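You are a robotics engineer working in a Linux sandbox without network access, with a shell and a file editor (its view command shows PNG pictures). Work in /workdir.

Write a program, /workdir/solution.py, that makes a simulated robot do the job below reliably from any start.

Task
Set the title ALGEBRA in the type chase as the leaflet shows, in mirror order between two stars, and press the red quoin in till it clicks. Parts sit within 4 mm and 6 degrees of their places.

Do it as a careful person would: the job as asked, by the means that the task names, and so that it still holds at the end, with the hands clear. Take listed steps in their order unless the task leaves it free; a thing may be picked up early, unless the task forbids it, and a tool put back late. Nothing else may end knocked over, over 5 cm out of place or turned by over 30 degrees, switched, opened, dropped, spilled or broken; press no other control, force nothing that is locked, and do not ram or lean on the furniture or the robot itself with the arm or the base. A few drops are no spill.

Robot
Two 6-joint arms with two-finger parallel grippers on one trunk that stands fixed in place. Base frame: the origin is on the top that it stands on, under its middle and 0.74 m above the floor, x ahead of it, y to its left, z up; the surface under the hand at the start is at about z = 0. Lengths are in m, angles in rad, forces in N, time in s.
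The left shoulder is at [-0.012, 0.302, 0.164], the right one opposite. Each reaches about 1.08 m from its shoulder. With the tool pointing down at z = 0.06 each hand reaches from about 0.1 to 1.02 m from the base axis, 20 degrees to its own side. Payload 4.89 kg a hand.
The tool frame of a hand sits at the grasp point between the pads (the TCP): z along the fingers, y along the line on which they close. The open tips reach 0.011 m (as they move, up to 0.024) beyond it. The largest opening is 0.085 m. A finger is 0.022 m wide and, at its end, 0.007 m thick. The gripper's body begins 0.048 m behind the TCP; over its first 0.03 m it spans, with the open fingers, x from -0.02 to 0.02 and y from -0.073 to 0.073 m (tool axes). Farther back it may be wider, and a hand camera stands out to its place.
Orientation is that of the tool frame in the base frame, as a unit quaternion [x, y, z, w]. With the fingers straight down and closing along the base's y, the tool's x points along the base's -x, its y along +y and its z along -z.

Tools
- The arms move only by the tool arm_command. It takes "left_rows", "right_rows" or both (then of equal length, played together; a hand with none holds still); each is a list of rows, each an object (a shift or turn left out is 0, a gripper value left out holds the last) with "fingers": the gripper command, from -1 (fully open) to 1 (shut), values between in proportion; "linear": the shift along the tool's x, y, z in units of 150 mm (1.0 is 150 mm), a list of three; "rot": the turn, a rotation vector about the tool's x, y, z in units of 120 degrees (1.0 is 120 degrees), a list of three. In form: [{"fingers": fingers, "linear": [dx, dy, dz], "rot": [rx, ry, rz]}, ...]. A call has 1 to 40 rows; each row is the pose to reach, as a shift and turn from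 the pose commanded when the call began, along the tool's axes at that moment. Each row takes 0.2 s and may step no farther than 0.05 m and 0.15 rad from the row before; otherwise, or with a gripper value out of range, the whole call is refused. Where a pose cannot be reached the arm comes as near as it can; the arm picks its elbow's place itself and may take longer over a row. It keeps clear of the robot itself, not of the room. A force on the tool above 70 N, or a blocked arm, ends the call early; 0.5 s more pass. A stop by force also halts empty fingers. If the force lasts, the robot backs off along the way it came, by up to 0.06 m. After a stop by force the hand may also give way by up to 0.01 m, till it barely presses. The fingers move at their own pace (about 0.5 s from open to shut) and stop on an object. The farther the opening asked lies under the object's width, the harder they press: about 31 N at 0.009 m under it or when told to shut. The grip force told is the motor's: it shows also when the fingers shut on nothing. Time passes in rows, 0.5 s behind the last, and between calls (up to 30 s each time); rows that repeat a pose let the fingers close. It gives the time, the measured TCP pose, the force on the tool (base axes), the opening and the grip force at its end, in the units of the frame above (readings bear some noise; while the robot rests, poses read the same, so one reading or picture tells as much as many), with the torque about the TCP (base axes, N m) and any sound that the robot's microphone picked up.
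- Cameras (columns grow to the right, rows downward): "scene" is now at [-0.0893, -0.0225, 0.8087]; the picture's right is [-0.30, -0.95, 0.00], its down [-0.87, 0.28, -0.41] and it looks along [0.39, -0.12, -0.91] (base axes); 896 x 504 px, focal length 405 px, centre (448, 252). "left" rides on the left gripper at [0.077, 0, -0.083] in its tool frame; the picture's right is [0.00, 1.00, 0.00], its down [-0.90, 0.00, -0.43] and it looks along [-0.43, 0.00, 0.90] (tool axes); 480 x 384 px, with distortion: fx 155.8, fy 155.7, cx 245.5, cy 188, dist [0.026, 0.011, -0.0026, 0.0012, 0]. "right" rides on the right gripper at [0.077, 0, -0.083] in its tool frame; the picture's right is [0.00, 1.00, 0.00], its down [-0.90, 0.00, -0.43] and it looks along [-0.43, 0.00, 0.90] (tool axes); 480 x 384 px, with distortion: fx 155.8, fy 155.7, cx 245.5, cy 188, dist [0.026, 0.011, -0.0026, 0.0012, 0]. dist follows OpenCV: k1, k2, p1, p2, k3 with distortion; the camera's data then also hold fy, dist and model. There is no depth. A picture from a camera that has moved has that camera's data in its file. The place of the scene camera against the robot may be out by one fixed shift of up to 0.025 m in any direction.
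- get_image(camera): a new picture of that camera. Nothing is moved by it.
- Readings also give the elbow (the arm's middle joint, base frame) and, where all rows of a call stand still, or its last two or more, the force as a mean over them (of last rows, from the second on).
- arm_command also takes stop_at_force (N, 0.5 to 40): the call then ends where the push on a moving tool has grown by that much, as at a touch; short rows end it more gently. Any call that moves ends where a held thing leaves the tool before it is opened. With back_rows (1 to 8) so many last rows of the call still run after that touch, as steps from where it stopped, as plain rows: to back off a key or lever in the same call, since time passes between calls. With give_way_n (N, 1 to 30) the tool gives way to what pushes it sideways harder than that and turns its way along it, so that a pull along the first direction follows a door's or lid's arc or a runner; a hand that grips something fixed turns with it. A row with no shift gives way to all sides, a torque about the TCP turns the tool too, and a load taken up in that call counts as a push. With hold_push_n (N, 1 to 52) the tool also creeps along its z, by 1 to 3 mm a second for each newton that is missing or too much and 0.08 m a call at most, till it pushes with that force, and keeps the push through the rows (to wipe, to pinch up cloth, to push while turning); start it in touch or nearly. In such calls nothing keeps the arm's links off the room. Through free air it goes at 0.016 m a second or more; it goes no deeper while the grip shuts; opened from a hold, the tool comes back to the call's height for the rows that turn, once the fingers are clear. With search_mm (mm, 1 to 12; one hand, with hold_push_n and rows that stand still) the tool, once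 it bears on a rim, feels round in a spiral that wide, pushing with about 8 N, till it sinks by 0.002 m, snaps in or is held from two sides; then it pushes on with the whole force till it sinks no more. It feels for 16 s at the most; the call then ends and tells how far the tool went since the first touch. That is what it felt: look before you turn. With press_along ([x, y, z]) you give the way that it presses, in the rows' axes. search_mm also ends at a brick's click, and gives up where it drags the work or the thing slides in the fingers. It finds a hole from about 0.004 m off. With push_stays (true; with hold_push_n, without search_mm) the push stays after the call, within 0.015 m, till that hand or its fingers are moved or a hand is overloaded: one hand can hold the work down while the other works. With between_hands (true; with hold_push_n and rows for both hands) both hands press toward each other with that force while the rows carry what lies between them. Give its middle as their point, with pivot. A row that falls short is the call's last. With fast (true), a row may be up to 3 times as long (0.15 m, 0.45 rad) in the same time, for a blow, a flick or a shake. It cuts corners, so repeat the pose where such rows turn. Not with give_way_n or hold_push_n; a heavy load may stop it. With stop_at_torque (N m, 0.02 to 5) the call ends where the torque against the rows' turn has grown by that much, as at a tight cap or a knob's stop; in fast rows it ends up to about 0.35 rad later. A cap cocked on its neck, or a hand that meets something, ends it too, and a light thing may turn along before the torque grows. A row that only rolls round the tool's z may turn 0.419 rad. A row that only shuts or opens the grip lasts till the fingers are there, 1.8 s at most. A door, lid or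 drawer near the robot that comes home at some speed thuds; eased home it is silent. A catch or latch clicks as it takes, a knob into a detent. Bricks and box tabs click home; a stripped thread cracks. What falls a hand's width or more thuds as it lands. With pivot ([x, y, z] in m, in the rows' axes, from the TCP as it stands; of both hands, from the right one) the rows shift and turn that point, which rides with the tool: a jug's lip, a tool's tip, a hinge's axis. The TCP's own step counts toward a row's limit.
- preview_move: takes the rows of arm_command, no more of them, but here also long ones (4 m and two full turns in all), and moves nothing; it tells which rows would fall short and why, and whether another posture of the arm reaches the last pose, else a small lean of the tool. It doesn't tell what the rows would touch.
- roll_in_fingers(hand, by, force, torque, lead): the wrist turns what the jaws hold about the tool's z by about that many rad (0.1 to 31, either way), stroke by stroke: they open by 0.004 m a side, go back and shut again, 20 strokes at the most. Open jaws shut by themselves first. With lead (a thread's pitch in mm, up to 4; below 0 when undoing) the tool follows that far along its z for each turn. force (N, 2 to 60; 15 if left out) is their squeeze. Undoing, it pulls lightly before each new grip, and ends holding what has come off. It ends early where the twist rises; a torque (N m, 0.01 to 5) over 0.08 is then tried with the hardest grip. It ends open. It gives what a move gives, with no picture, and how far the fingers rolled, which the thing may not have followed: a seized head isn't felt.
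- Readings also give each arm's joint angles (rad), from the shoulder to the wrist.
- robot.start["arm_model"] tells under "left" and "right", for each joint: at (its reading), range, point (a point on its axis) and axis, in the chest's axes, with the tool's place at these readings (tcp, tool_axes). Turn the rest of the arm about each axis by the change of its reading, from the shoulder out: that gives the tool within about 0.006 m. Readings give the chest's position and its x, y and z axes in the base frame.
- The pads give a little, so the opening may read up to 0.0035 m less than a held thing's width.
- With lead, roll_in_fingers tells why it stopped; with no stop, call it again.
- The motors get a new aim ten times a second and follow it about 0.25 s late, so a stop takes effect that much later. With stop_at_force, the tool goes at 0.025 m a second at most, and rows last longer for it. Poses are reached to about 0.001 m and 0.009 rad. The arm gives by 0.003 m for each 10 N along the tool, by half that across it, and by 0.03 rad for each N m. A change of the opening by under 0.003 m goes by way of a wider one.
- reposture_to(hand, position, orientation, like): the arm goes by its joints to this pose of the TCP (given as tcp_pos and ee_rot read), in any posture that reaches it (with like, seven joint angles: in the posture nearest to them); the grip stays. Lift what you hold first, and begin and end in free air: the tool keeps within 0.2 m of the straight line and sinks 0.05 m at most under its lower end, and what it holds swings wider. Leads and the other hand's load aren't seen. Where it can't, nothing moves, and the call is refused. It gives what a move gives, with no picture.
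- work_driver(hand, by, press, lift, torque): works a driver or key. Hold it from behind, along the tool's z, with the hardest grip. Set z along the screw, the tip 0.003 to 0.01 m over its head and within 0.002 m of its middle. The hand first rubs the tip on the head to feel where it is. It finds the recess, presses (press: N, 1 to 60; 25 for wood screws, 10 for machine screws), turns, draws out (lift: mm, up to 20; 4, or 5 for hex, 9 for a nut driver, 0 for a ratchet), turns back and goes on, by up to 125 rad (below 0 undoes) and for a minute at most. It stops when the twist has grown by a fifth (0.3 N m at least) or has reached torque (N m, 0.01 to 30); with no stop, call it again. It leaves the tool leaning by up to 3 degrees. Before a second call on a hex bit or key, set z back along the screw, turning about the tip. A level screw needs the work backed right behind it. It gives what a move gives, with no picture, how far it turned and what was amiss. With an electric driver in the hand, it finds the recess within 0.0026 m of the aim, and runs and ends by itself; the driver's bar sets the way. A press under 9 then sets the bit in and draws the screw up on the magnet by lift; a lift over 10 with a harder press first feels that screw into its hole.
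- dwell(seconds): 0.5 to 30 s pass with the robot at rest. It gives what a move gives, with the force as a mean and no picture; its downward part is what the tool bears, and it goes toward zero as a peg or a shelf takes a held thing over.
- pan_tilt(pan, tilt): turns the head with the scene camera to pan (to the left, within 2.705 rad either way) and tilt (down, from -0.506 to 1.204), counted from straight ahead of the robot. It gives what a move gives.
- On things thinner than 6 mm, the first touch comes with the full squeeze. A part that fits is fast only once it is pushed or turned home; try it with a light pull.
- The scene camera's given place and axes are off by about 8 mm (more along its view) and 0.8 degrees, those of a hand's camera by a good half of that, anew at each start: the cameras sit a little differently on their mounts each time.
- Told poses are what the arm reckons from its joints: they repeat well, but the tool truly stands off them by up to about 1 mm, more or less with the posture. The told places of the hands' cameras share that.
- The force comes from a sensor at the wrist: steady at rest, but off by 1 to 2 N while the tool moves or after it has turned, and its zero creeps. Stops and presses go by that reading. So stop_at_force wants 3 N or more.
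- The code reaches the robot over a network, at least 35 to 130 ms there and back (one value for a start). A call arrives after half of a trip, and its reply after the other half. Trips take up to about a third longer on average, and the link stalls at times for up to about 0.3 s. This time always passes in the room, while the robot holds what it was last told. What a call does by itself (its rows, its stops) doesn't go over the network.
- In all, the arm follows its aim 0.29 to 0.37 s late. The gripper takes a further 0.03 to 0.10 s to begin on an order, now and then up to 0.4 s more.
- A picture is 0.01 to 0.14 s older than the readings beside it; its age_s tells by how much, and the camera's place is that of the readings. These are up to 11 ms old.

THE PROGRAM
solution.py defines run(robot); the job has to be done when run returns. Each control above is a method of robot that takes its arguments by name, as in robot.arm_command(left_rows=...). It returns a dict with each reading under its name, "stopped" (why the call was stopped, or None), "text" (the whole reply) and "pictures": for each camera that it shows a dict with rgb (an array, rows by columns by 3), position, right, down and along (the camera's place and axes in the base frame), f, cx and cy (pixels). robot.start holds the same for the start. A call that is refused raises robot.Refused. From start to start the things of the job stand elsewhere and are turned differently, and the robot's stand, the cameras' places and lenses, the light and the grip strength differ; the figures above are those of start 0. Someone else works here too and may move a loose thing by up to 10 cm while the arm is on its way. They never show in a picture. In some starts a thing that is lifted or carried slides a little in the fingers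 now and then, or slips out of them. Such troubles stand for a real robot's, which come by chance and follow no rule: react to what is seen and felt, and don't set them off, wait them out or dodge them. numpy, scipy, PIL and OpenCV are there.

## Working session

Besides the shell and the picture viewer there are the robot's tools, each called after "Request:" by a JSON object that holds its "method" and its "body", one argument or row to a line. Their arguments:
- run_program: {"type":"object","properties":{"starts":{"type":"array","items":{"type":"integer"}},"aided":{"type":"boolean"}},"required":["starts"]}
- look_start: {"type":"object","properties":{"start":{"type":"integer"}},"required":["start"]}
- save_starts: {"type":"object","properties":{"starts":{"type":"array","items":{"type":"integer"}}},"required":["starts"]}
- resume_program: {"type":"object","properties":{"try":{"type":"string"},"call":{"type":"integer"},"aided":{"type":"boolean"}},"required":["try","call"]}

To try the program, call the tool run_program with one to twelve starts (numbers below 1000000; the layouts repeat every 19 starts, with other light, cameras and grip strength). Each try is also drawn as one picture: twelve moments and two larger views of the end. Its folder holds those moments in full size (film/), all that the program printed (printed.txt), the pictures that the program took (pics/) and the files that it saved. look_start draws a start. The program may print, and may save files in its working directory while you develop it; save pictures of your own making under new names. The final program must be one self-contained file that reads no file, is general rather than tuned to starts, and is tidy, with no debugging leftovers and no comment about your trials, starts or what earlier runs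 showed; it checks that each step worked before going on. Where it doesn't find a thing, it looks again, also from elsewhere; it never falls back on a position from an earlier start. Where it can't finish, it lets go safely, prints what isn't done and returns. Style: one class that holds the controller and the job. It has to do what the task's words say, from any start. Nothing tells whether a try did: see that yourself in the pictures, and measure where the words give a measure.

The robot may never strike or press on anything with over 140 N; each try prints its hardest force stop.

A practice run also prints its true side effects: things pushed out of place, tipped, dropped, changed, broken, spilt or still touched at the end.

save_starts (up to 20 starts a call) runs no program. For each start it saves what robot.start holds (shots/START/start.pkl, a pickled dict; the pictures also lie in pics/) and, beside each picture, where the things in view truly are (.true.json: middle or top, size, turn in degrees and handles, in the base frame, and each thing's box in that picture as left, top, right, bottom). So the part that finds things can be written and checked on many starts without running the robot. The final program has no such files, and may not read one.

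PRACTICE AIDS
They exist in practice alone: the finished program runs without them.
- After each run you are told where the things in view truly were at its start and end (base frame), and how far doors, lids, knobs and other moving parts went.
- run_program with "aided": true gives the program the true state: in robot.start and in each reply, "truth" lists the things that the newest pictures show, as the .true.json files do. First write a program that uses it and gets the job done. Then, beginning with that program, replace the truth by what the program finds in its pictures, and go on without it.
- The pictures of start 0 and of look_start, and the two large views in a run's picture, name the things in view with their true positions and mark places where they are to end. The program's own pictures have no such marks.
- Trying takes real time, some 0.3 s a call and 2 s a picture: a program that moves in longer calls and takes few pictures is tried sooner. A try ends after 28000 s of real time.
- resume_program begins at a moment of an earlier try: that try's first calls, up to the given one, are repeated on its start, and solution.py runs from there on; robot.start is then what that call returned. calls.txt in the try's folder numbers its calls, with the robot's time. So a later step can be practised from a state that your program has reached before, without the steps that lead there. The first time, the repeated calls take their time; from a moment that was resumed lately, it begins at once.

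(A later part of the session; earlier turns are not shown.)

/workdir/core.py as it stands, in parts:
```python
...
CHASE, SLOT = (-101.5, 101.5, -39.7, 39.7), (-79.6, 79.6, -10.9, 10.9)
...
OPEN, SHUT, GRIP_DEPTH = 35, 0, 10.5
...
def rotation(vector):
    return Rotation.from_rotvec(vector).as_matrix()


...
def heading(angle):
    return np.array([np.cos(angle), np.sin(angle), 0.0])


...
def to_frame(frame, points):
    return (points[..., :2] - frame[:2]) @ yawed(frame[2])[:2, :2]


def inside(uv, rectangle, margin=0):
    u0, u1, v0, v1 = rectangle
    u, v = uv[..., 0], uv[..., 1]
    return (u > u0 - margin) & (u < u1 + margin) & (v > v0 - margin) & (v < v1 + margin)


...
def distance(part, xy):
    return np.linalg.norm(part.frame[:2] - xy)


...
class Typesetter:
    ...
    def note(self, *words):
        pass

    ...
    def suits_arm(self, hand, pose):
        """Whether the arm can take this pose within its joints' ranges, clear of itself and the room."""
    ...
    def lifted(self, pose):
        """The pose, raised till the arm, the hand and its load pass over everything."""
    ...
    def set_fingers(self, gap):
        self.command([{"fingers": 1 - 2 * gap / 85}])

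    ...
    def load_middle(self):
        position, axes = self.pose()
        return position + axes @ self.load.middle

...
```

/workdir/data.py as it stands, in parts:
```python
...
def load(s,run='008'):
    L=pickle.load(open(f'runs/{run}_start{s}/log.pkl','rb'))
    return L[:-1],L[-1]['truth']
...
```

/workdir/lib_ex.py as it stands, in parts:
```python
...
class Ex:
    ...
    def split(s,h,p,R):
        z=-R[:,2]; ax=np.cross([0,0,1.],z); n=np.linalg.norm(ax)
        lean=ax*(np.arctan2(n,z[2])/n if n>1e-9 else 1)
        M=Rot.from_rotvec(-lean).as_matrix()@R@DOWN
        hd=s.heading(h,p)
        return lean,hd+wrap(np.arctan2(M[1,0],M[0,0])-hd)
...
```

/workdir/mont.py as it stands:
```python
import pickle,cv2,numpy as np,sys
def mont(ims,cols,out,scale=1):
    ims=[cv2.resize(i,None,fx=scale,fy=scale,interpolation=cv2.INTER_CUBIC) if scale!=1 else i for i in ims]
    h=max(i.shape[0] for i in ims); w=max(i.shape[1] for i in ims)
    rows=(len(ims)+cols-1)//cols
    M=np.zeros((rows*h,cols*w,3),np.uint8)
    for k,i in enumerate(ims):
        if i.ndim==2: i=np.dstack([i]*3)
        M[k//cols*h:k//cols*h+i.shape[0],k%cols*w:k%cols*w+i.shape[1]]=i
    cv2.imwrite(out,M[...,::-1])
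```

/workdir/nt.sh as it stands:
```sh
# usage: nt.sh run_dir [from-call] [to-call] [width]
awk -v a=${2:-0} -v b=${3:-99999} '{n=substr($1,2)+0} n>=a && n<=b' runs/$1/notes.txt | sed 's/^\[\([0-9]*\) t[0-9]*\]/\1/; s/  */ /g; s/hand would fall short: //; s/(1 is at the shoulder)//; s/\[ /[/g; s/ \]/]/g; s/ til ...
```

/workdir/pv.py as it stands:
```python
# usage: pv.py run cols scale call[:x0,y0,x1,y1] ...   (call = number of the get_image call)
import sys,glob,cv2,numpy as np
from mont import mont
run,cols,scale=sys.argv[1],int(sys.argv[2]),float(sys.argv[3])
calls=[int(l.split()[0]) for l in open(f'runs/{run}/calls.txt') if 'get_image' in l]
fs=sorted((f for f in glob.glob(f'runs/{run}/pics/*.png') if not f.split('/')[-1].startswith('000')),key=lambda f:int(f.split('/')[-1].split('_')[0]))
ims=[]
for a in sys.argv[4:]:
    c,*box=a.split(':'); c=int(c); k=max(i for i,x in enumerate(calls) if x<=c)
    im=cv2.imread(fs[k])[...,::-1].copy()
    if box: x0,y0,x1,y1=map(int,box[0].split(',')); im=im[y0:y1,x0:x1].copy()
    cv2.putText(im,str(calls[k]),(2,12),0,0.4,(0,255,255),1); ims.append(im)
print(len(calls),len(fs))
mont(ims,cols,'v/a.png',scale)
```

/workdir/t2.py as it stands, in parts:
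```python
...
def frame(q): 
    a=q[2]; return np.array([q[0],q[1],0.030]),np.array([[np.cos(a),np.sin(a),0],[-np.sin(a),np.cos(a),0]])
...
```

```bash
cd /workdir && cat > stress.py <<'E'


# ---- dev stress: deliberate drops
_travel=Typesetter.travel
_rng=np.random.default_rng()
_a=_rng.choice(np.arange(2,9),2,replace=False); _b=_rng.choice([i for i in range(9) if i not in _a],1)
_plan={_a[0]:['row'],_a[1]:['spare'],_b[0]:[_rng.choice([0.15,0.5,0.8,1.0])],9:[_rng.choice([0.15,0.5,0.8,1.0])]}
def travel(self,goal):
    todo=_plan.get(len(self.seated))
    if self.load and todo and inside(to_frame(self.chase,goal[0]),SLOT,10):
        f=todo.pop(0); p,a=self.pose()
        tilt=rotation(_rng.uniform(0.1,0.55)*heading(_rng.uniform(0,6.28)))
        if f=='row': q,a=np.r_[self.seated[len(self.seated)//2].frame[:2]+_rng.normal(size=2)*4,80],goal[1]; tilt=np.eye(3) if _rng.random()<.5 else tilt
        elif f=='spare': q=np.r_[min(self.homes.values(),key=lambda h:distance(h,p[:2])).frame[:2],80]+9*heading(_rng.uniform(0,6.28))
        else: q,a=p+f*(goal[0]-p),(a if f<0.6 else goal[1])
        for T in (tilt,np.eye(3)):
            pose=self.lifted((q-(T@a@self.load.middle)*[1,1,0],T@a))
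            if self.suits_arm(self.hand,pose): break
        _travel(self,pose)
        if self.load:
            self.note('DROP',self.load.part.kind,f,self.load_middle(),to_frame(self.chase,self.load_middle())); self.load=None; self.dropped=True; self.set_fingers(OPEN)
        return False
    return _travel(self,goal)
Typesetter.travel=travel
E
cat core.py dev.py stress.py > solution.py; python3 -c "import solution"; cat > ev.sh <<'E'
for d in "$@"; do echo == $d; grep -E "DROP|LOST|SETBACK|STOPPED|no room|no grip|sits|put down" runs/$d/notes.txt | sed 's/ t[0-9]*\]//; s/  */ /g' | awk '/SETBACK/{printf " S%s@%s",$3,substr($1,2); next} /sits/{printf " %s%s",$3,($4=="True"?"+":"-"); next} /put down/{printf " put"; next} /no grip/{printf " nogrip@%s",substr($1,2); next} /no room/{printf " noroom@%s",substr($1,2); next} /left the tool/{next} /STOPPED/{printf " STOP@%s",substr($1,2); next} {printf "\n%s |", substr($0,2,60)}' ; echo; done
E
```

```text
(no output)
```

Request:
{"method": "run_program", "body": {
  "starts": [8,15,16],
  "aided": true
}}

```text
start 8: the program ran to its end; ended at 1607 s after 1136 calls; force stops 0; side effects: none; picture: runs/017_start8/film.png
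truly, at the start (base frame, m): star ornament middle [0.47, -0.402, 0.024], turned -99.0 degrees; brass a letter middle [0.48, -0.081, 0.024], turned -125.0 degrees; brass r letter middle [0.406, -0.444, 0.009], turned 89.0 degrees; brass b letter middle [0.37, 0.252, 0.024], turned -169.0 degrees; brass e letter middle [0.415, -0.058, 0.024], turned 76.0 degrees; brass g letter middle [0.388, 0.109, 0.028], turned -158.0 degrees; brass l letter middle [0.465, -0.201, 0.024], turned -20.0 degrees; brass a letter middle [0.262, 0.249, 0.024], turned -48.0 degrees; star ornament middle [0.452, -0.039, 0.024], turned 14.0 degrees; quoin middle [0.323, -0.263, 0.033], turned -42.0 degrees; leaflet middle [0.631, -0.119, 0.133], turned -90.0 degrees; type chase middle [0.337, -0.077, 0.021], turned -90.0 degrees; cream work board middle [0.357, -0.077, 0.011], turned -90.0 degrees; brass f letter middle [0.313, 0.093, 0.028], turned -90.0 degrees; brass p letter middle [0.381, -0.247, 0.028], turned -92.0 degrees; blue paste cloth middle [0.282, -0.72, 0.027], its own corners [[0.344, -0.72, 0.015], [0.302, -0.796, 0.006], [0.351, -0.754, 0.006], [0.242, -0.629, 0.001]], 20% lying open
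truly, at the end (base frame, m): star ornament middle [0.337, -0.134, 0.032], turned -90.0 degrees; brass a letter middle [0.337, -0.018, 0.032], turned -90.0 degrees; brass r letter middle [0.337, -0.036, 0.032], turned -90.0 degrees; brass b letter middle [0.337, -0.053, 0.032], turned -90.0 degrees; brass e letter middle [0.337, -0.068, 0.032], turned -90.0 degrees; brass g letter middle [0.337, -0.086, 0.032], turned -90.0 degrees; brass l letter middle [0.337, -0.102, 0.032], turned -90.0 degrees; brass a letter middle [0.337, -0.119, 0.032], turned -90.0 degrees; star ornament middle [0.337, -0.003, 0.032], turned -90.0 degrees; quoin middle [0.337, -0.15, 0.037], turned -91.0 degrees; brass p letter middle [0.381, -0.247, 0.028], turned -92.0 degrees; yellow duster middle [0.514, -0.743, 0.024], its own corners [[0.421, -0.715, 0.007], [0.455, -0.765, 0.006], [0.565, -0.821, 0.006], [0.52, -0.642, 0.016]], 25% lying open
The line is set and the quoin has clicked.
calls 1136 pics 296 t 1607 cpu 171

start 15: the program ran to its end; ended at 1593 s after 1189 calls; force stops 0; side effects: none; picture: runs/017_start15/film.png
truly, at the start (base frame, m): star ornament middle [0.463, -0.117, 0.024], turned 39.0 degrees; brass a letter middle [0.26, -0.146, 0.024], turned -17.0 degrees; brass r letter middle [0.396, -0.384, 0.009], turned -95.0 degrees; brass b letter middle [0.277, 0.338, 0.008], turned 157.0 degrees; brass e letter middle [0.378, -0.261, 0.028], turned -143.0 degrees; brass g letter middle [0.474, 0.133, 0.024], turned -110.0 degrees; brass l letter middle [0.46, 0.0, 0.024], turned -130.0 degrees; brass a letter middle [0.451, 0.232, 0.024], turned 114.0 degrees; star ornament middle [0.257, 0.139, 0.024], turned -143.0 degrees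; quoin middle [0.313, -0.252, 0.033], turned -90.0 degrees; leaflet middle [0.638, -0.011, 0.133], turned -88.0 degrees; brass f letter middle [0.313, 0.143, 0.028], turned -90.0 degrees; type chase middle [0.337, -0.027, 0.021], turned -90.0 degrees; cream work board middle [0.357, -0.027, 0.011], turned -90.0 degrees; yellow duster middle [0.514, -0.693, 0.024], its own corners [[0.421, -0.665, 0.007], [0.455, -0.715, 0.006], [0.565, -0.771, 0.006], [0.52, -0.592, 0.016]], 25% lying open; brass p letter middle [0.381, -0.197, 0.028], turned -92.0 degrees
truly, at the end (base frame, m): star ornament middle [0.464, -0.132, 0.024], turned 41.0 degrees; brass a letter middle [0.337, 0.031, 0.032], turned -90.0 degrees; brass r letter middle [0.544, -0.251, 0.009], turned -85.0 degrees; brass b letter middle [0.347, 0.254, 0.028], turned -45.0 degrees; brass e letter middle [0.378, -0.261, 0.028], turned -143.0 degrees; brass g letter middle [0.474, 0.133, 0.024], turned -110.0 degrees; brass l letter middle [0.46, 0.0, 0.024], turned -130.0 degrees; brass a letter middle [0.451, 0.232, 0.024], turned 114.0 degrees; star ornament middle [0.337, 0.047, 0.032], turned -90.0 degrees; quoin middle [0.313, -0.252, 0.033], turned -90.0 degrees; yellow duster middle [0.514, -0.693, 0.024], its own corners [[0.421, -0.665, 0.007], [0.455, -0.715, 0.006], [0.565, -0.771, 0.006], [0.52, -0.592, 0.016]], 25% lying open; brass p letter middle [0.381, -0.197, 0.028], turned -92.0 degrees; rag tray middle [0.387, -0.682, 0.007], turned -90.0 degrees; blue paste cloth middle [0.282, -0.67, 0.027], its own corners [[0.344, -0.67, 0.015], [0.302, -0.746, 0.006], [0.351, -0.704, 0.006], [0.242, -0.579, 0.001]], 20% lying open
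Not done: still to be set: R B E G L A * Q
calls 1189 pics 346 t 1593 cpu 287

start 16: the program ran to its end; ended at 1355 s after 939 calls; force stops 0; side effects: none; picture: runs/017_start16/film.png
truly, at the start (base frame, m): star ornament middle [0.265, -0.027, 0.024], turned -138.0 degrees; brass a letter middle [0.243, -0.073, 0.024], turned 140.0 degrees; brass r letter middle [0.256, -0.145, 0.024], turned -48.0 degrees; brass b letter middle [0.252, 0.044, 0.024], turned -149.0 degrees; brass e letter middle [0.456, -0.259, 0.024], turned 82.0 degrees; brass g letter middle [0.379, 0.389, 0.01], turned 46.0 degrees; brass l letter middle [0.217, 0.174, 0.024], turned 82.0 degrees; brass a letter middle [0.22, 0.23, 0.024], turned 130.0 degrees; star ornament middle [0.457, -0.011, 0.024], turned 12.0 degrees; quoin middle [0.308, -0.169, 0.033], turned 0.0 degrees; leaflet middle [0.629, 0.066, 0.133], turned -92.0 degrees; brass f letter middle [0.313, 0.193, 0.028], turned -90.0 degrees; type chase middle [0.337, 0.023, 0.021], turned -90.0 degrees; cream work board middle [0.357, 0.023, 0.011], turned -90.0 degrees; yellow duster middle [0.514, -0.643, 0.024], its own corners [[0.421, -0.615, 0.007], [0.455, -0.665, 0.006], [0.565, -0.721, 0.006], [0.52, -0.542, 0.016]], 25% lying open
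truly, at the end (base frame, m): star ornament middle [0.337, -0.035, 0.032], turned -90.0 degrees; brass a letter middle [0.337, 0.081, 0.032], turned -90.0 degrees; brass r letter middle [0.337, 0.063, 0.032], turned -90.0 degrees; brass b letter middle [0.337, 0.046, 0.032], turned -90.0 degrees; brass e letter middle [0.337, 0.03, 0.032], turned -90.0 degrees; brass g letter middle [0.337, 0.013, 0.032], turned -90.0 degrees; brass l letter middle [0.337, -0.004, 0.032], turned -90.0 degrees; brass a letter middle [0.337, -0.02, 0.032], turned -90.0 degrees; star ornament middle [0.337, 0.096, 0.032], turned -90.0 degrees; quoin middle [0.337, -0.05, 0.037], turned -90.0 degrees; yellow duster middle [0.514, -0.643, 0.024], its own corners [[0.421, -0.615, 0.007], [0.455, -0.665, 0.006], [0.565, -0.721, 0.006], [0.52, -0.542, 0.016]], 25% lying open; rag tray middle [0.387, -0.632, 0.007], turned -90.0 degrees; blue paste cloth middle [0.282, -0.62, 0.027], its own corners [[0.344, -0.62, 0.015], [0.302, -0.696, 0.006], [0.351, -0.654, 0.006], [0.242, -0.529, 0.001]], 20% lying open; brass f letter middle [0.313, 0.193, 0.028], turned -90.0 degrees; brass p letter middle [0.381, -0.147, 0.028], turned -92.0 degrees
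The line is set and the quoin has clicked.
calls 939 pics 239 t 1355 cpu 119
```

```bash
cd /workdir; sh ev.sh 017_start8 017_start15 017_start16; grep -n "DROP R" runs/017_start15/notes.txt | cut -c1-40
```

```text
== 017_start8
 *+ put A+ put R+ B+
271 DROP E 0.15 [404.36 -56.53 77.74] [-19.48 68.37] | S1@272 put put E+ G+
405 DROP L spare [ 380.31 -237.93 76.05] [162.12 44.34] | S1@406 put put L+
506 DROP A row [345.55 -45.15 72.21] [-31.19 8.45] | S1@507 nogrip@569 S2@570 S3@606 S4@660 S5@732 S6@757 S7@782 S8@807 nogrip@877 S9@878 put put put A+ *+
1039 DROP Q 0.80 [ 333.25 -171.38 81.68] [94.82 -3.59] | S1@1040 put put Q+
== 017_start15

156 LOST * [ 467.2 -113.7 92.4] 0.00 | S1@156 *+ A+ put put
264 LOST L [ 433.9 -326.2 89.4] 0.00 | S1@264 put put
342 LOST R [ 454.8 -292.2 92.7] 0.00 | S2@342 nogrip@381 S3@382 nogrip@460 S4@461 nogrip@626 S5@627 put
736 LOST B [358. 273.9 96.9] 0.00 | S6@736 S7@775 put S8@936 nogrip@1049 S9@1050 S10@1124
== 017_start16
 *+ A+
199 DROP R 0.50 [298.02 -44.09 77.78] [ 67.26 -39.73] | S1@200 put put put R+ B+ E+ put
391 DROP G spare [318.47 186.27 76.93] [-163.84 -19.1 ] | S1@392 put G+ L+ put A+
541 DROP * row [333.12 32.38 72.36] [-10.1 -2.99] | S1@542 nogrip@612 S2@613 nogrip@652 S3@653 S4@694 put put *+
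823 DROP Q 1.00 [337.04 -47.6 79.99] [71. 0.41] | S1@824 S2@859 put Q+
```

```bash
cd /workdir && sh nt.sh 017_start15 210 640 135 | grep -v "refind\| face \[.* [A-Z*] 0\.[0-6]" | cut -c1-135 | head -90
```

```text
212 refit A 0.90 [-0.22 -0.24 -1.46] | true A off [0.7 0. 0.5] yaw 1
215 gripped 21.10 21.10 [0.14 0.25 0.7]
218 refit A 0.77 [-0.68 -0.48 -2.49] | true A off [0.4 -0.6 0.1] yaw 2 tilt 1
218 track right [-0.38 -0.15 -0.22] [-0.17 0.09 0.] 91 96
220 enter 0 0 [-0.15 0.54] 20.00 [0.1, -0.5, 0.0] [0.11, -0.02, 0.02]
221 slid [0.29 0.18] [0.8, 0.5, -0.5]
224 track right [0.33 -0.11 -0.12] [-0.19 0.12 0.12] 114 123
224 refit A 0.92 [-0.3 -0.48 0.32] | true A off [0.5 0.1 0.5] yaw -0
224 sits A True [0.48 -0.3]
228 side 101.78 B 0.81 [0.04 -1.05 4.74]
228 refit B [0.57 0.9 0.91] [0.08 0.29 0.58] | true B off [0.2 0.8 -0.2] yaw 55 tilt 90
232 side 84.87 L 0.72 [-1.63 -1.77 4.76]
232 refit L [0.8 0.98 0.78] [-0.2 -0.04 -0.38] | true R off [-0.2 -1.2 1.6] yaw -179 tilt 90
234 PICK left B [276.83 337.18 1.79] (0.0, -0.3, 0.0, 7.0, 10.5)
236 refit B [0.58 0.89 0.91 0.63] [0.05 -0.01 -0.2] | true B off [0.1 0.8 -0.2] yaw 55 tilt 90
239 gripped 21.10 21.10 [0.33 0.16 -0.16]
241 put down [326. 253.5 16.]
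243 put at [0.66 -0.04 -0.21]
251 boxes 0.26 [34 21 13]@18 0.76 [23 21 13]@17 | None true B off [0.6 0.4 0.8] yaw -7 tilt 90
254 side 44.31 B 0.89 [0.33 0.62 4.72]
254 refit B [0.39 0.89 0.82] [-0.22 0.49 -0.05] | true B off [0.8 -0.1 -0.9] yaw -7 tilt 90
256 PICK right L [396.22 -382.85 1.47] (0.0, 0.0, 0.0, 7.0, 10.5)
258 refit L [0.8 0.97 0.78 0.88] [0.09 0.03 0.51] | true R off [-0.3 -1.2 1.6] yaw 180 tilt 90
261 gripped 21.10 21.10 [0.29 -0.48 -0.21]
263 put down [446. -306.5 12.]
264 LOST L [433.9 -326.2 89.4] 0.00
264 STOPPED stopped in row 22 (right hand): the held thing left the tool; the commanded pose is now the measured one
264 SETBACK 1
289 trace [460. -340.5] 1.27
296 boxes 0.36 [34 21 13]@14 0.98 [23 21 16]@12 | None true R off [1. 0.3 1.] yaw -0 tilt 90
299 side 179.25 E 0.31 [-1.77 5.57 1.53]
302 side 89.25 L 0.42 [-0.64 -6.3 1.57]
305 side 269.25 P 0.53 [4.7 -0.35 0.13]
306 PICK right None [458.03 -340.32 -0.01] (0.0, 0.0, 0.0, 7.0, 10.5)
308 refit None [0.9 0.89 0.99 0.99] [0.12 0.09 -3.87] | true R off [0.9 0.2 1.] yaw 4 tilt 90
311 gripped 21.10 21.10 [0.05 0.13 -0.03]
313 put down [456. -306.5 12.]
315 put at [0.4 -0.4 0.03]
323 boxes 0.34 [34 21 13]@15 0.98 [23 21 16]@12 | None true R off [-0.7 -1.5 1.] yaw -85 tilt 90
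326 side 180.66 B 0.55 [3.79 3.12 0.04]
329 side 90.66 L 0.37 [-1.33 -6.3 1.5]
332 side 270.66 R 0.85 [-0.7 -0.75 4.71]
332 refit R [0.97 0.81 0.86 1.06] [-0.11 -0.64 -3.42] | true R off [-0.6 -0.8 0.5] yaw 9 tilt 90
333 PICK right R [456.58 -307.18 4.66] (2.0, -0.6, 2.5, 7.0)
335 refit R [0.83 0.83 1.08 1.03] [-0.06 -0.28 -0.28] | true R off [-0.5 -0.5 0.5] yaw 9 tilt 90
338 gripped 21.10 21.10 [0.43 -0.22 0.48]
340 put down [456. -266.5 12.]
342 LOST R [454.8 -292.2 92.7] 0.00
342 STOPPED stopped in row 3 (right hand): the held thing left the tool; the commanded pose is now the measured one
342 SETBACK 2
367 trace [334. -132.5] 0.33
374 boxes 0.86 [34 21 13]@13 0.63 [34 21 13]@31 0.47 [23 13 21]@12 0.27 [23 21 13]@30 | Q true P off [37.2 -78.6 -9.5] yaw 81
375 PICK right Q [343.76 -118.38 3.26] (3.0, 0.0, 0.0, 7.0, 10.5)
377 refit Q [0.58 0.67 0.38] [0.22 0.13 0.35] | true P off [37. -78.7 -9.5] yaw 81
380 gripped 0.00 34.00 [0.22 0.25 0.]
381 no grip [0.22 0.25 -0.1] None
382 SETBACK 3
407 trace [338. 33.5] 0.27
413 face [338. 33.5] A 0.91 [336.22 30.8 43.] 270.29
413 boxes 0.25 [13 21 34]@44 0.36 [34 21 13]@22 0.37 [34 21 13]@30 0.46 [23 21 13]@43 0.69 [23 21 19]@20 0.62 [23 21 13]@30
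413 trace [342. 73.5] 0.25
419 boxes 0.29 [34 21 13]@12 0.35 [34 21 13]@30 0.23 [23 21 13]@12 0.27 [23 21 13]@31
419 trace [332. -100.5] 0.20
426 boxes 0.71 [34 21 13]@20 0.47 [34 21 13]@30 0.34 [23 21 13]@20 0.28 [23 21 13]@30
426 trace [378. 67.5] 0.20
433 boxes 0.28 [34 21 13]@14 0.22 [13 21 34]@30 0.36 [23 21 19]@12 0.29 [23 21 19]@30
433 trace [412. -168.5] 0.19
440 boxes 0.14 [13 21 34]@20 0.18 [13 21 34]@12 0.30 [23 21 13]@16 0.33 [23 21 13]@12
440 trace [376. -120.5] 0.19
446 boxes 0.28 [34 21 13]@12 0.30 [13 21 34]@30 0.31 [23 21 19]@12 0.29 [23 21 19]@30
446 trace [336. -132.5] 0.18
452 boxes 0.66 [34 21 13]@17 0.52 [34 21 13]@30 0.34 [23 13 21]@12 0.28 [23 17 21]@30 | Q true P off [43.6 -67.2 -9.] yaw 179
453 PICK right Q [337.38 -129.77 1.55] (1.0, 0.0, 0.0, 7.0, 10.5)
456 refit Q [0.43 0.61 0.46] [0.1 0.07 0.65] | true P off [43.5 -67.3 -9.] yaw 178
459 gripped 0.00 34.00 [-0.98 -0.09 -0.45]
460 no grip [-0.98 -0.09 -0.45] None
461 SETBACK 4
487 trace [462. -128.5] 1.08
494 face [462. -128.5] * 0.90 [463.65 -131.41 35.] 220.61 | * true * off [0.4 -0.6 0.5] yaw 0
494 trace [472. 135.5] 1.00
501 face [472. 135.5] G 0.95 [473.67 133.41 35.] 249.42 | G true G off [0.3 -0.4 0.5] yaw 1
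501 trace [456. -0.5] 0.98
507 face [456. -0.5] L 0.94 [459.66 0.57 35.] 230.26 | L true L off [0.3 -0.6 0.5] yaw -0
507 trace [450. 235.5] 0.98
513 face [450. 235.5] A 0.94 [450.53 232.28 35.] 113.88 | A true A off [0.5 -0.3 0.5] yaw 0
513 trace [380. -198.5] 0.82
520 face [380. -198.5] P 0.91 [380.77 -196.26 39.] 268.25 | P true P off [0.2 -0.7 0.5] yaw -0
520 trace [316. 143.5] 0.80
527 face [316. 143.5] F 0.90 [312.68 143.44 39.] 269.38 | F true F off [0.3 -0.4 0.5] yaw 1
527 trace [380. -262.5] 0.78
```

```bash
cd /workdir && python3 - <<'E'
import json,glob,numpy as np
seen=set()
for f in sorted(glob.glob('shots/*/pics/*scene*.true.json')+glob.glob('shots/*/*scene*.true.json')):
    T=json.load(open(f)); T=T if isinstance(T,list) else list(T.values())[0] if not 'things' in T else T['things']
    d={t['name']:t for t in T}
    if 'leaflet' in d:
        l=d['leaflet']; b=d.get('cream work board')
        if b: print(f.split('/')[1],((np.array(l['centre'])-b['centre'])*1000).round(),l['size'],l['yaw'],l.get('tilt'))
E
ls runs/017_start15/film | tail -4; python3 pv.py 017_start15 3 0.9 355 358 361 364 367 352
```

```text
0 [272. -10. 122.] [0.42, 0.193, 0.265] -88.0 0
1 [269. -51. 122.] [0.42, 0.193, 0.265] -89.0 0
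10 [269.  15. 122.] [0.42, 0.193, 0.265] -89.0 0
11 [280.  37. 122.] [0.42, 0.193, 0.265] -91.0 0
12 [287. -26. 122.] [0.42, 0.193, 0.265] -88.0 0
13 [273.  73. 122.] [0.42, 0.193, 0.265] -90.0 0
14 [278.  -4. 122.] [0.42, 0.193, 0.265] -93.0 0
15 [281.  16. 122.] [0.42, 0.193, 0.265] -88.0 0
16 [272.  43. 122.] [0.42, 0.193, 0.265] -92.0 0
17 [280.  39. 122.] [0.42, 0.193, 0.265] -86.0 0
3 [270. -57. 122.] [0.42, 0.193, 0.265] -90.0 0
4 [279. -24. 122.] [0.42, 0.193, 0.265] -93.0 0
5 [271. -43. 122.] [0.42, 0.193, 0.265] -91.0 0
6 [286. -68. 122.] [0.42, 0.193, 0.265] -91.0 0
7 [276.  22. 122.] [0.42, 0.193, 0.265] -92.0 0
8 [274. -42. 122.] [0.42, 0.193, 0.265] -90.0 0
9 [277.  32. 122.] [0.42, 0.193, 0.265] -87.0 0
08_904s.png
09_1115s.png
10_1311s.png
11_1593s.png
346 346
```

View /workdir/v/a.png

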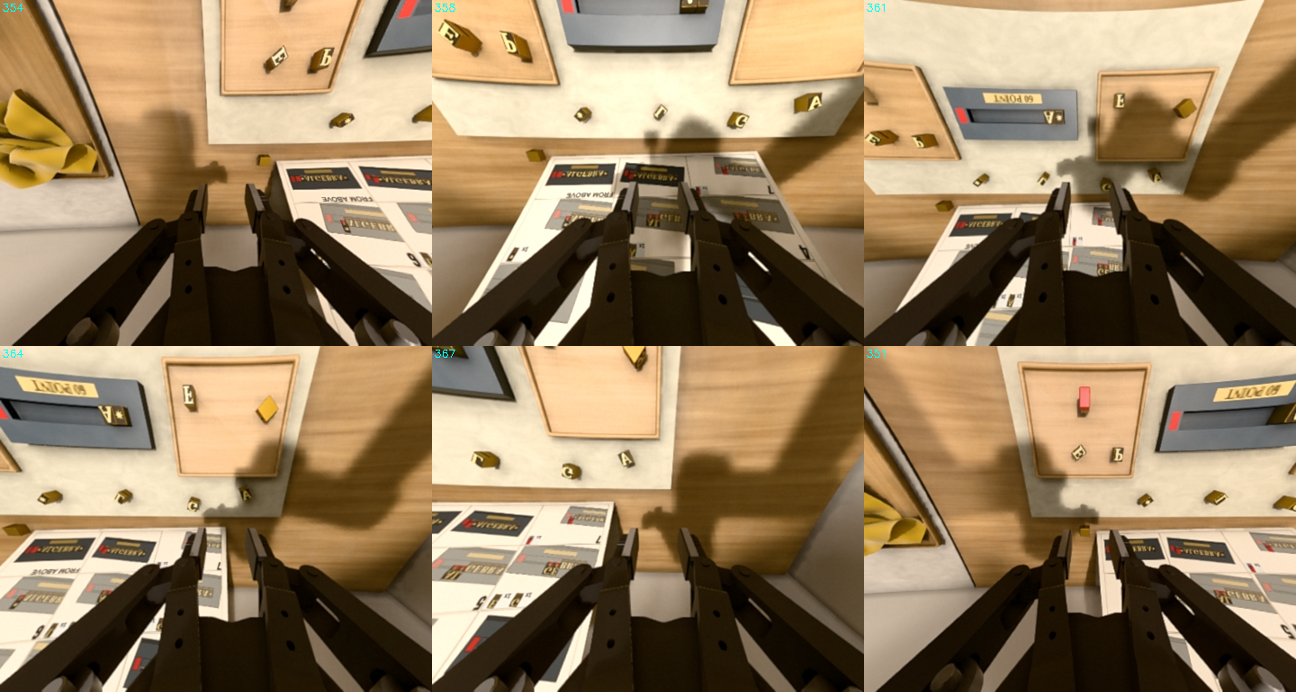

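```bash
cd /workdir && sh nt.sh 017_start8 506 960 175 | grep -v "refind\| face \[.* [A-Z*] 0\.[0-6]\|preview" | grep -B1 -A0 "true\|PICK\|SETB\|grip\|put" | grep -v "^--" | cut -c1-170 | head -48; echo; sh nt.sh 017_start16 541 700 175 | grep -v "refind\| face \[.* [A-Z*] 0\.[0-6]\|preview" | grep -B1 -A0 "true\|PICK\|SETB\|grip\|put" | grep -v "^--" | cut -c1-170 | head -30
```

```text
506 DROP A row [345.55 -45.15 72.21] [-31.19 8.45]
507 SETBACK 1
556 trace [338.5 -183.5] 0.26
562 boxes 0.87 [34 21 13]@18 0.63 [34 21 13]@30 0.29 [23 21 19]@12 0.26 [23 21 19]@32 | Q true L off [1.5 70.6 -5.] yaw -180
563 PICK right Q [335.49 -173.56 1.57] (3.0, 0.0, 0.0, 7.0, 10.5)
565 refit Q [0.39 0.86 0.49] [0.32 -0.21 1.89] | true L off [1.2 70.8 -5.] yaw 178
568 gripped 0.00 34.00 [-0.2 0.37 -0.51]
569 no grip [-0.2 0.37 -0.51] None
570 SETBACK 2
602 face [332.5 -99.5] G 0.96 [336.64 -85.64 43.] 269.57
602 boxes 0.39 [34 13 21]@43 0.38 [13 21 34]@20 0.40 [13 21 34]@30 0.58 [21 17 23]@47 0.84 [23 21 19]@20 0.76 [23 21 13]@30 | None true G off [3.7 2.1 -26.3] yaw -179
603 PICK right None [333.31 -88.1 1.55] (1.0, 0.0, 0.0, 7.0, 10.5)
606 refit None [0.88 0.3 0.24] [0.85 0.02 0.71] | true G off [3.7 2.1 -26.3] yaw -179
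606 SETBACK 3
657 face [330.5 -53.5] L 0.85 [337.23 -53.26 43.] 266.82
657 boxes 0.31 [13 21 34]@44 0.34 [13 21 34]@24 0.29 [13 21 34]@31 0.48 [23 21 16]@43 0.61 [23 21 19]@20 0.59 [23 21 13]@33 | None true R off [10.1 6.8 -19.2] yaw 179
658 PICK right None [326.91 -42.76 1.58] (2.0, 0.0, 0.0, 7.0, 10.5)
660 refit None [0.28 0.58 0.19] [-0.91 -2.82 0.39] | true R off [10.1 6.8 -19.2] yaw 179
660 SETBACK 4
685 trace [468.5 -401.5] 0.89
692 face [468.5 -401.5] * 0.91 [469.88 -402.53 35.] 80.05 | * true * off [0.1 0.5 0.5] yaw 1
692 trace [314.5 94.5] 0.88
699 face [314.5 94.5] F 0.88 [312.17 94.12 39.] 269.83 | F true F off [0.8 -1.1 0.5] yaw 0
699 trace [380.5 -249.5] 0.88
706 face [380.5 -249.5] P 0.89 [380.98 -246.52 39.] 267.45 | P true P off [0. -0.5 0.5] yaw 1
706 trace [320.5 -269.5] 0.75
712 boxes 1.12 [13 21 34]@16 0.31 [23 17 21]@24 | Q true Q off [0.2 -0.4 -0.] yaw -1
726 trace [336.5 -149.5] 0.21
732 boxes 0.77 [34 21 13]@20 0.56 [34 21 13]@30 0.41 [23 21 13]@20 0.32 [21 17 23]@31 | Q true L off [-0.8 52.1 5.] yaw 0
732 SETBACK 5
757 SETBACK 6
782 SETBACK 7
807 SETBACK 8
832 trace [380.5 -247.5] 0.91
838 face [380.5 -247.5] P 0.93 [381.04 -246.57 39.] 268.01 | P true P off [-0. -0.4 0.5] yaw -0
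838 trace [470.5 -403.5] 0.88
844 face [470.5 -403.5] * 0.89 [469.81 -402.6 35.] 260.15 | * true * off [0.2 0.6 0.5] yaw 1
844 trace [316.5 94.5] 0.85
851 face [316.5 94.5] F 0.89 [312.18 93.71 39.] 269.00 | F true F off [0.8 -0.7 0.5] yaw 1
851 trace [318.5 -273.5] 0.78
858 boxes 1.13 [13 21 34]@16 0.34 [21 13 23]@24 | Q true Q off [0.1 0.3 -0.] yaw -1
864 trace [308.5 -73.5] 0.21
870 boxes 0.40 [13 21 34]@30 0.49 [23 21 13]@30 | None true E off [20. -3.5 -4.6] yaw -87
871 PICK right None [316.96 -65.48 -0.06] (0.0, -0.8, 0.0, 7.0, 10.5)
873 refit None [0.51 0.47 0.69] [-0.76 -0.27 -0.39] | true E off [20.8 -3.2 -4.6] yaw -86
876 gripped 0.00 21.10 [0.28 -0.26 -0.37]
877 no grip [0.28 -0.26 -0.37] None
878 SETBACK 9

541 DROP * row [333.12 32.38 72.36] [-10.1 -2.99]
542 SETBACK 1
605 face [335.76 -11.64] A 0.95 [337.47 -21.17 43.] 270.29
605 boxes 0.40 [13 21 34]@43 0.32 [13 21 34]@20 0.33 [13 21 34]@32 0.55 [21 17 23]@44 0.75 [23 21 13]@25 0.59 [23 21 13]@30 | None true L off [3.1 1.8 -23.6] yaw -179
606 PICK right None [333.95 -5.84 1.56] (0.0, 0.0, 0.0, 7.0, 10.5)
608 refit None [0.33 0.71 0.42] [0.19 0.06 3.86] | true L off [2.9 1.8 -23.6] yaw 177
611 gripped 0.00 17.00 [-0.04 -0.22 0.]
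612 no grip [-0.04 -0.22 0.] None
613 SETBACK 2
638 trace [338.07 -83.63] 0.30
645 boxes 0.81 [34 21 13]@13 0.59 [34 21 13]@30 0.37 [23 13 21]@17 0.25 [23 13 21]@32 | Q true A off [-7.8 47.8 -5.1] yaw 84
646 PICK right Q [344.77 -68.83 3.24] (3.0, 0.0, 0.0, 7.0, 10.5)
648 refit Q [0.48 0.59 0.56] [0.5 1.67 11.28] | true A off [-8.3 46.2 -5.1] yaw 73
651 gripped 0.00 34.00 [-0.27 0.36 0.38]
652 no grip [-0.27 0.36 0.38] None
653 SETBACK 3
690 face [339.33 86.38] A 0.91 [336.44 79.65 43.] 269.82
690 boxes 0.31 [13 21 34]@43 0.34 [13 21 34]@20 0.41 [34 21 13]@30 0.56 [21 17 23]@45 0.69 [23 21 19]@20 0.64 [23 21 13]@30 | None true A off [1.4 0. -24.4] yaw 179
691 PICK left None [335.62 79.97 1.59] (1.0, 0.0, 0.0, 7.0, 10.5)
694 refit None [0.67 0.45 0.11] [-0.03 -0.01 -0.03] | true A off [1.4 0. -24.4] yaw 179
694 SETBACK 4
```

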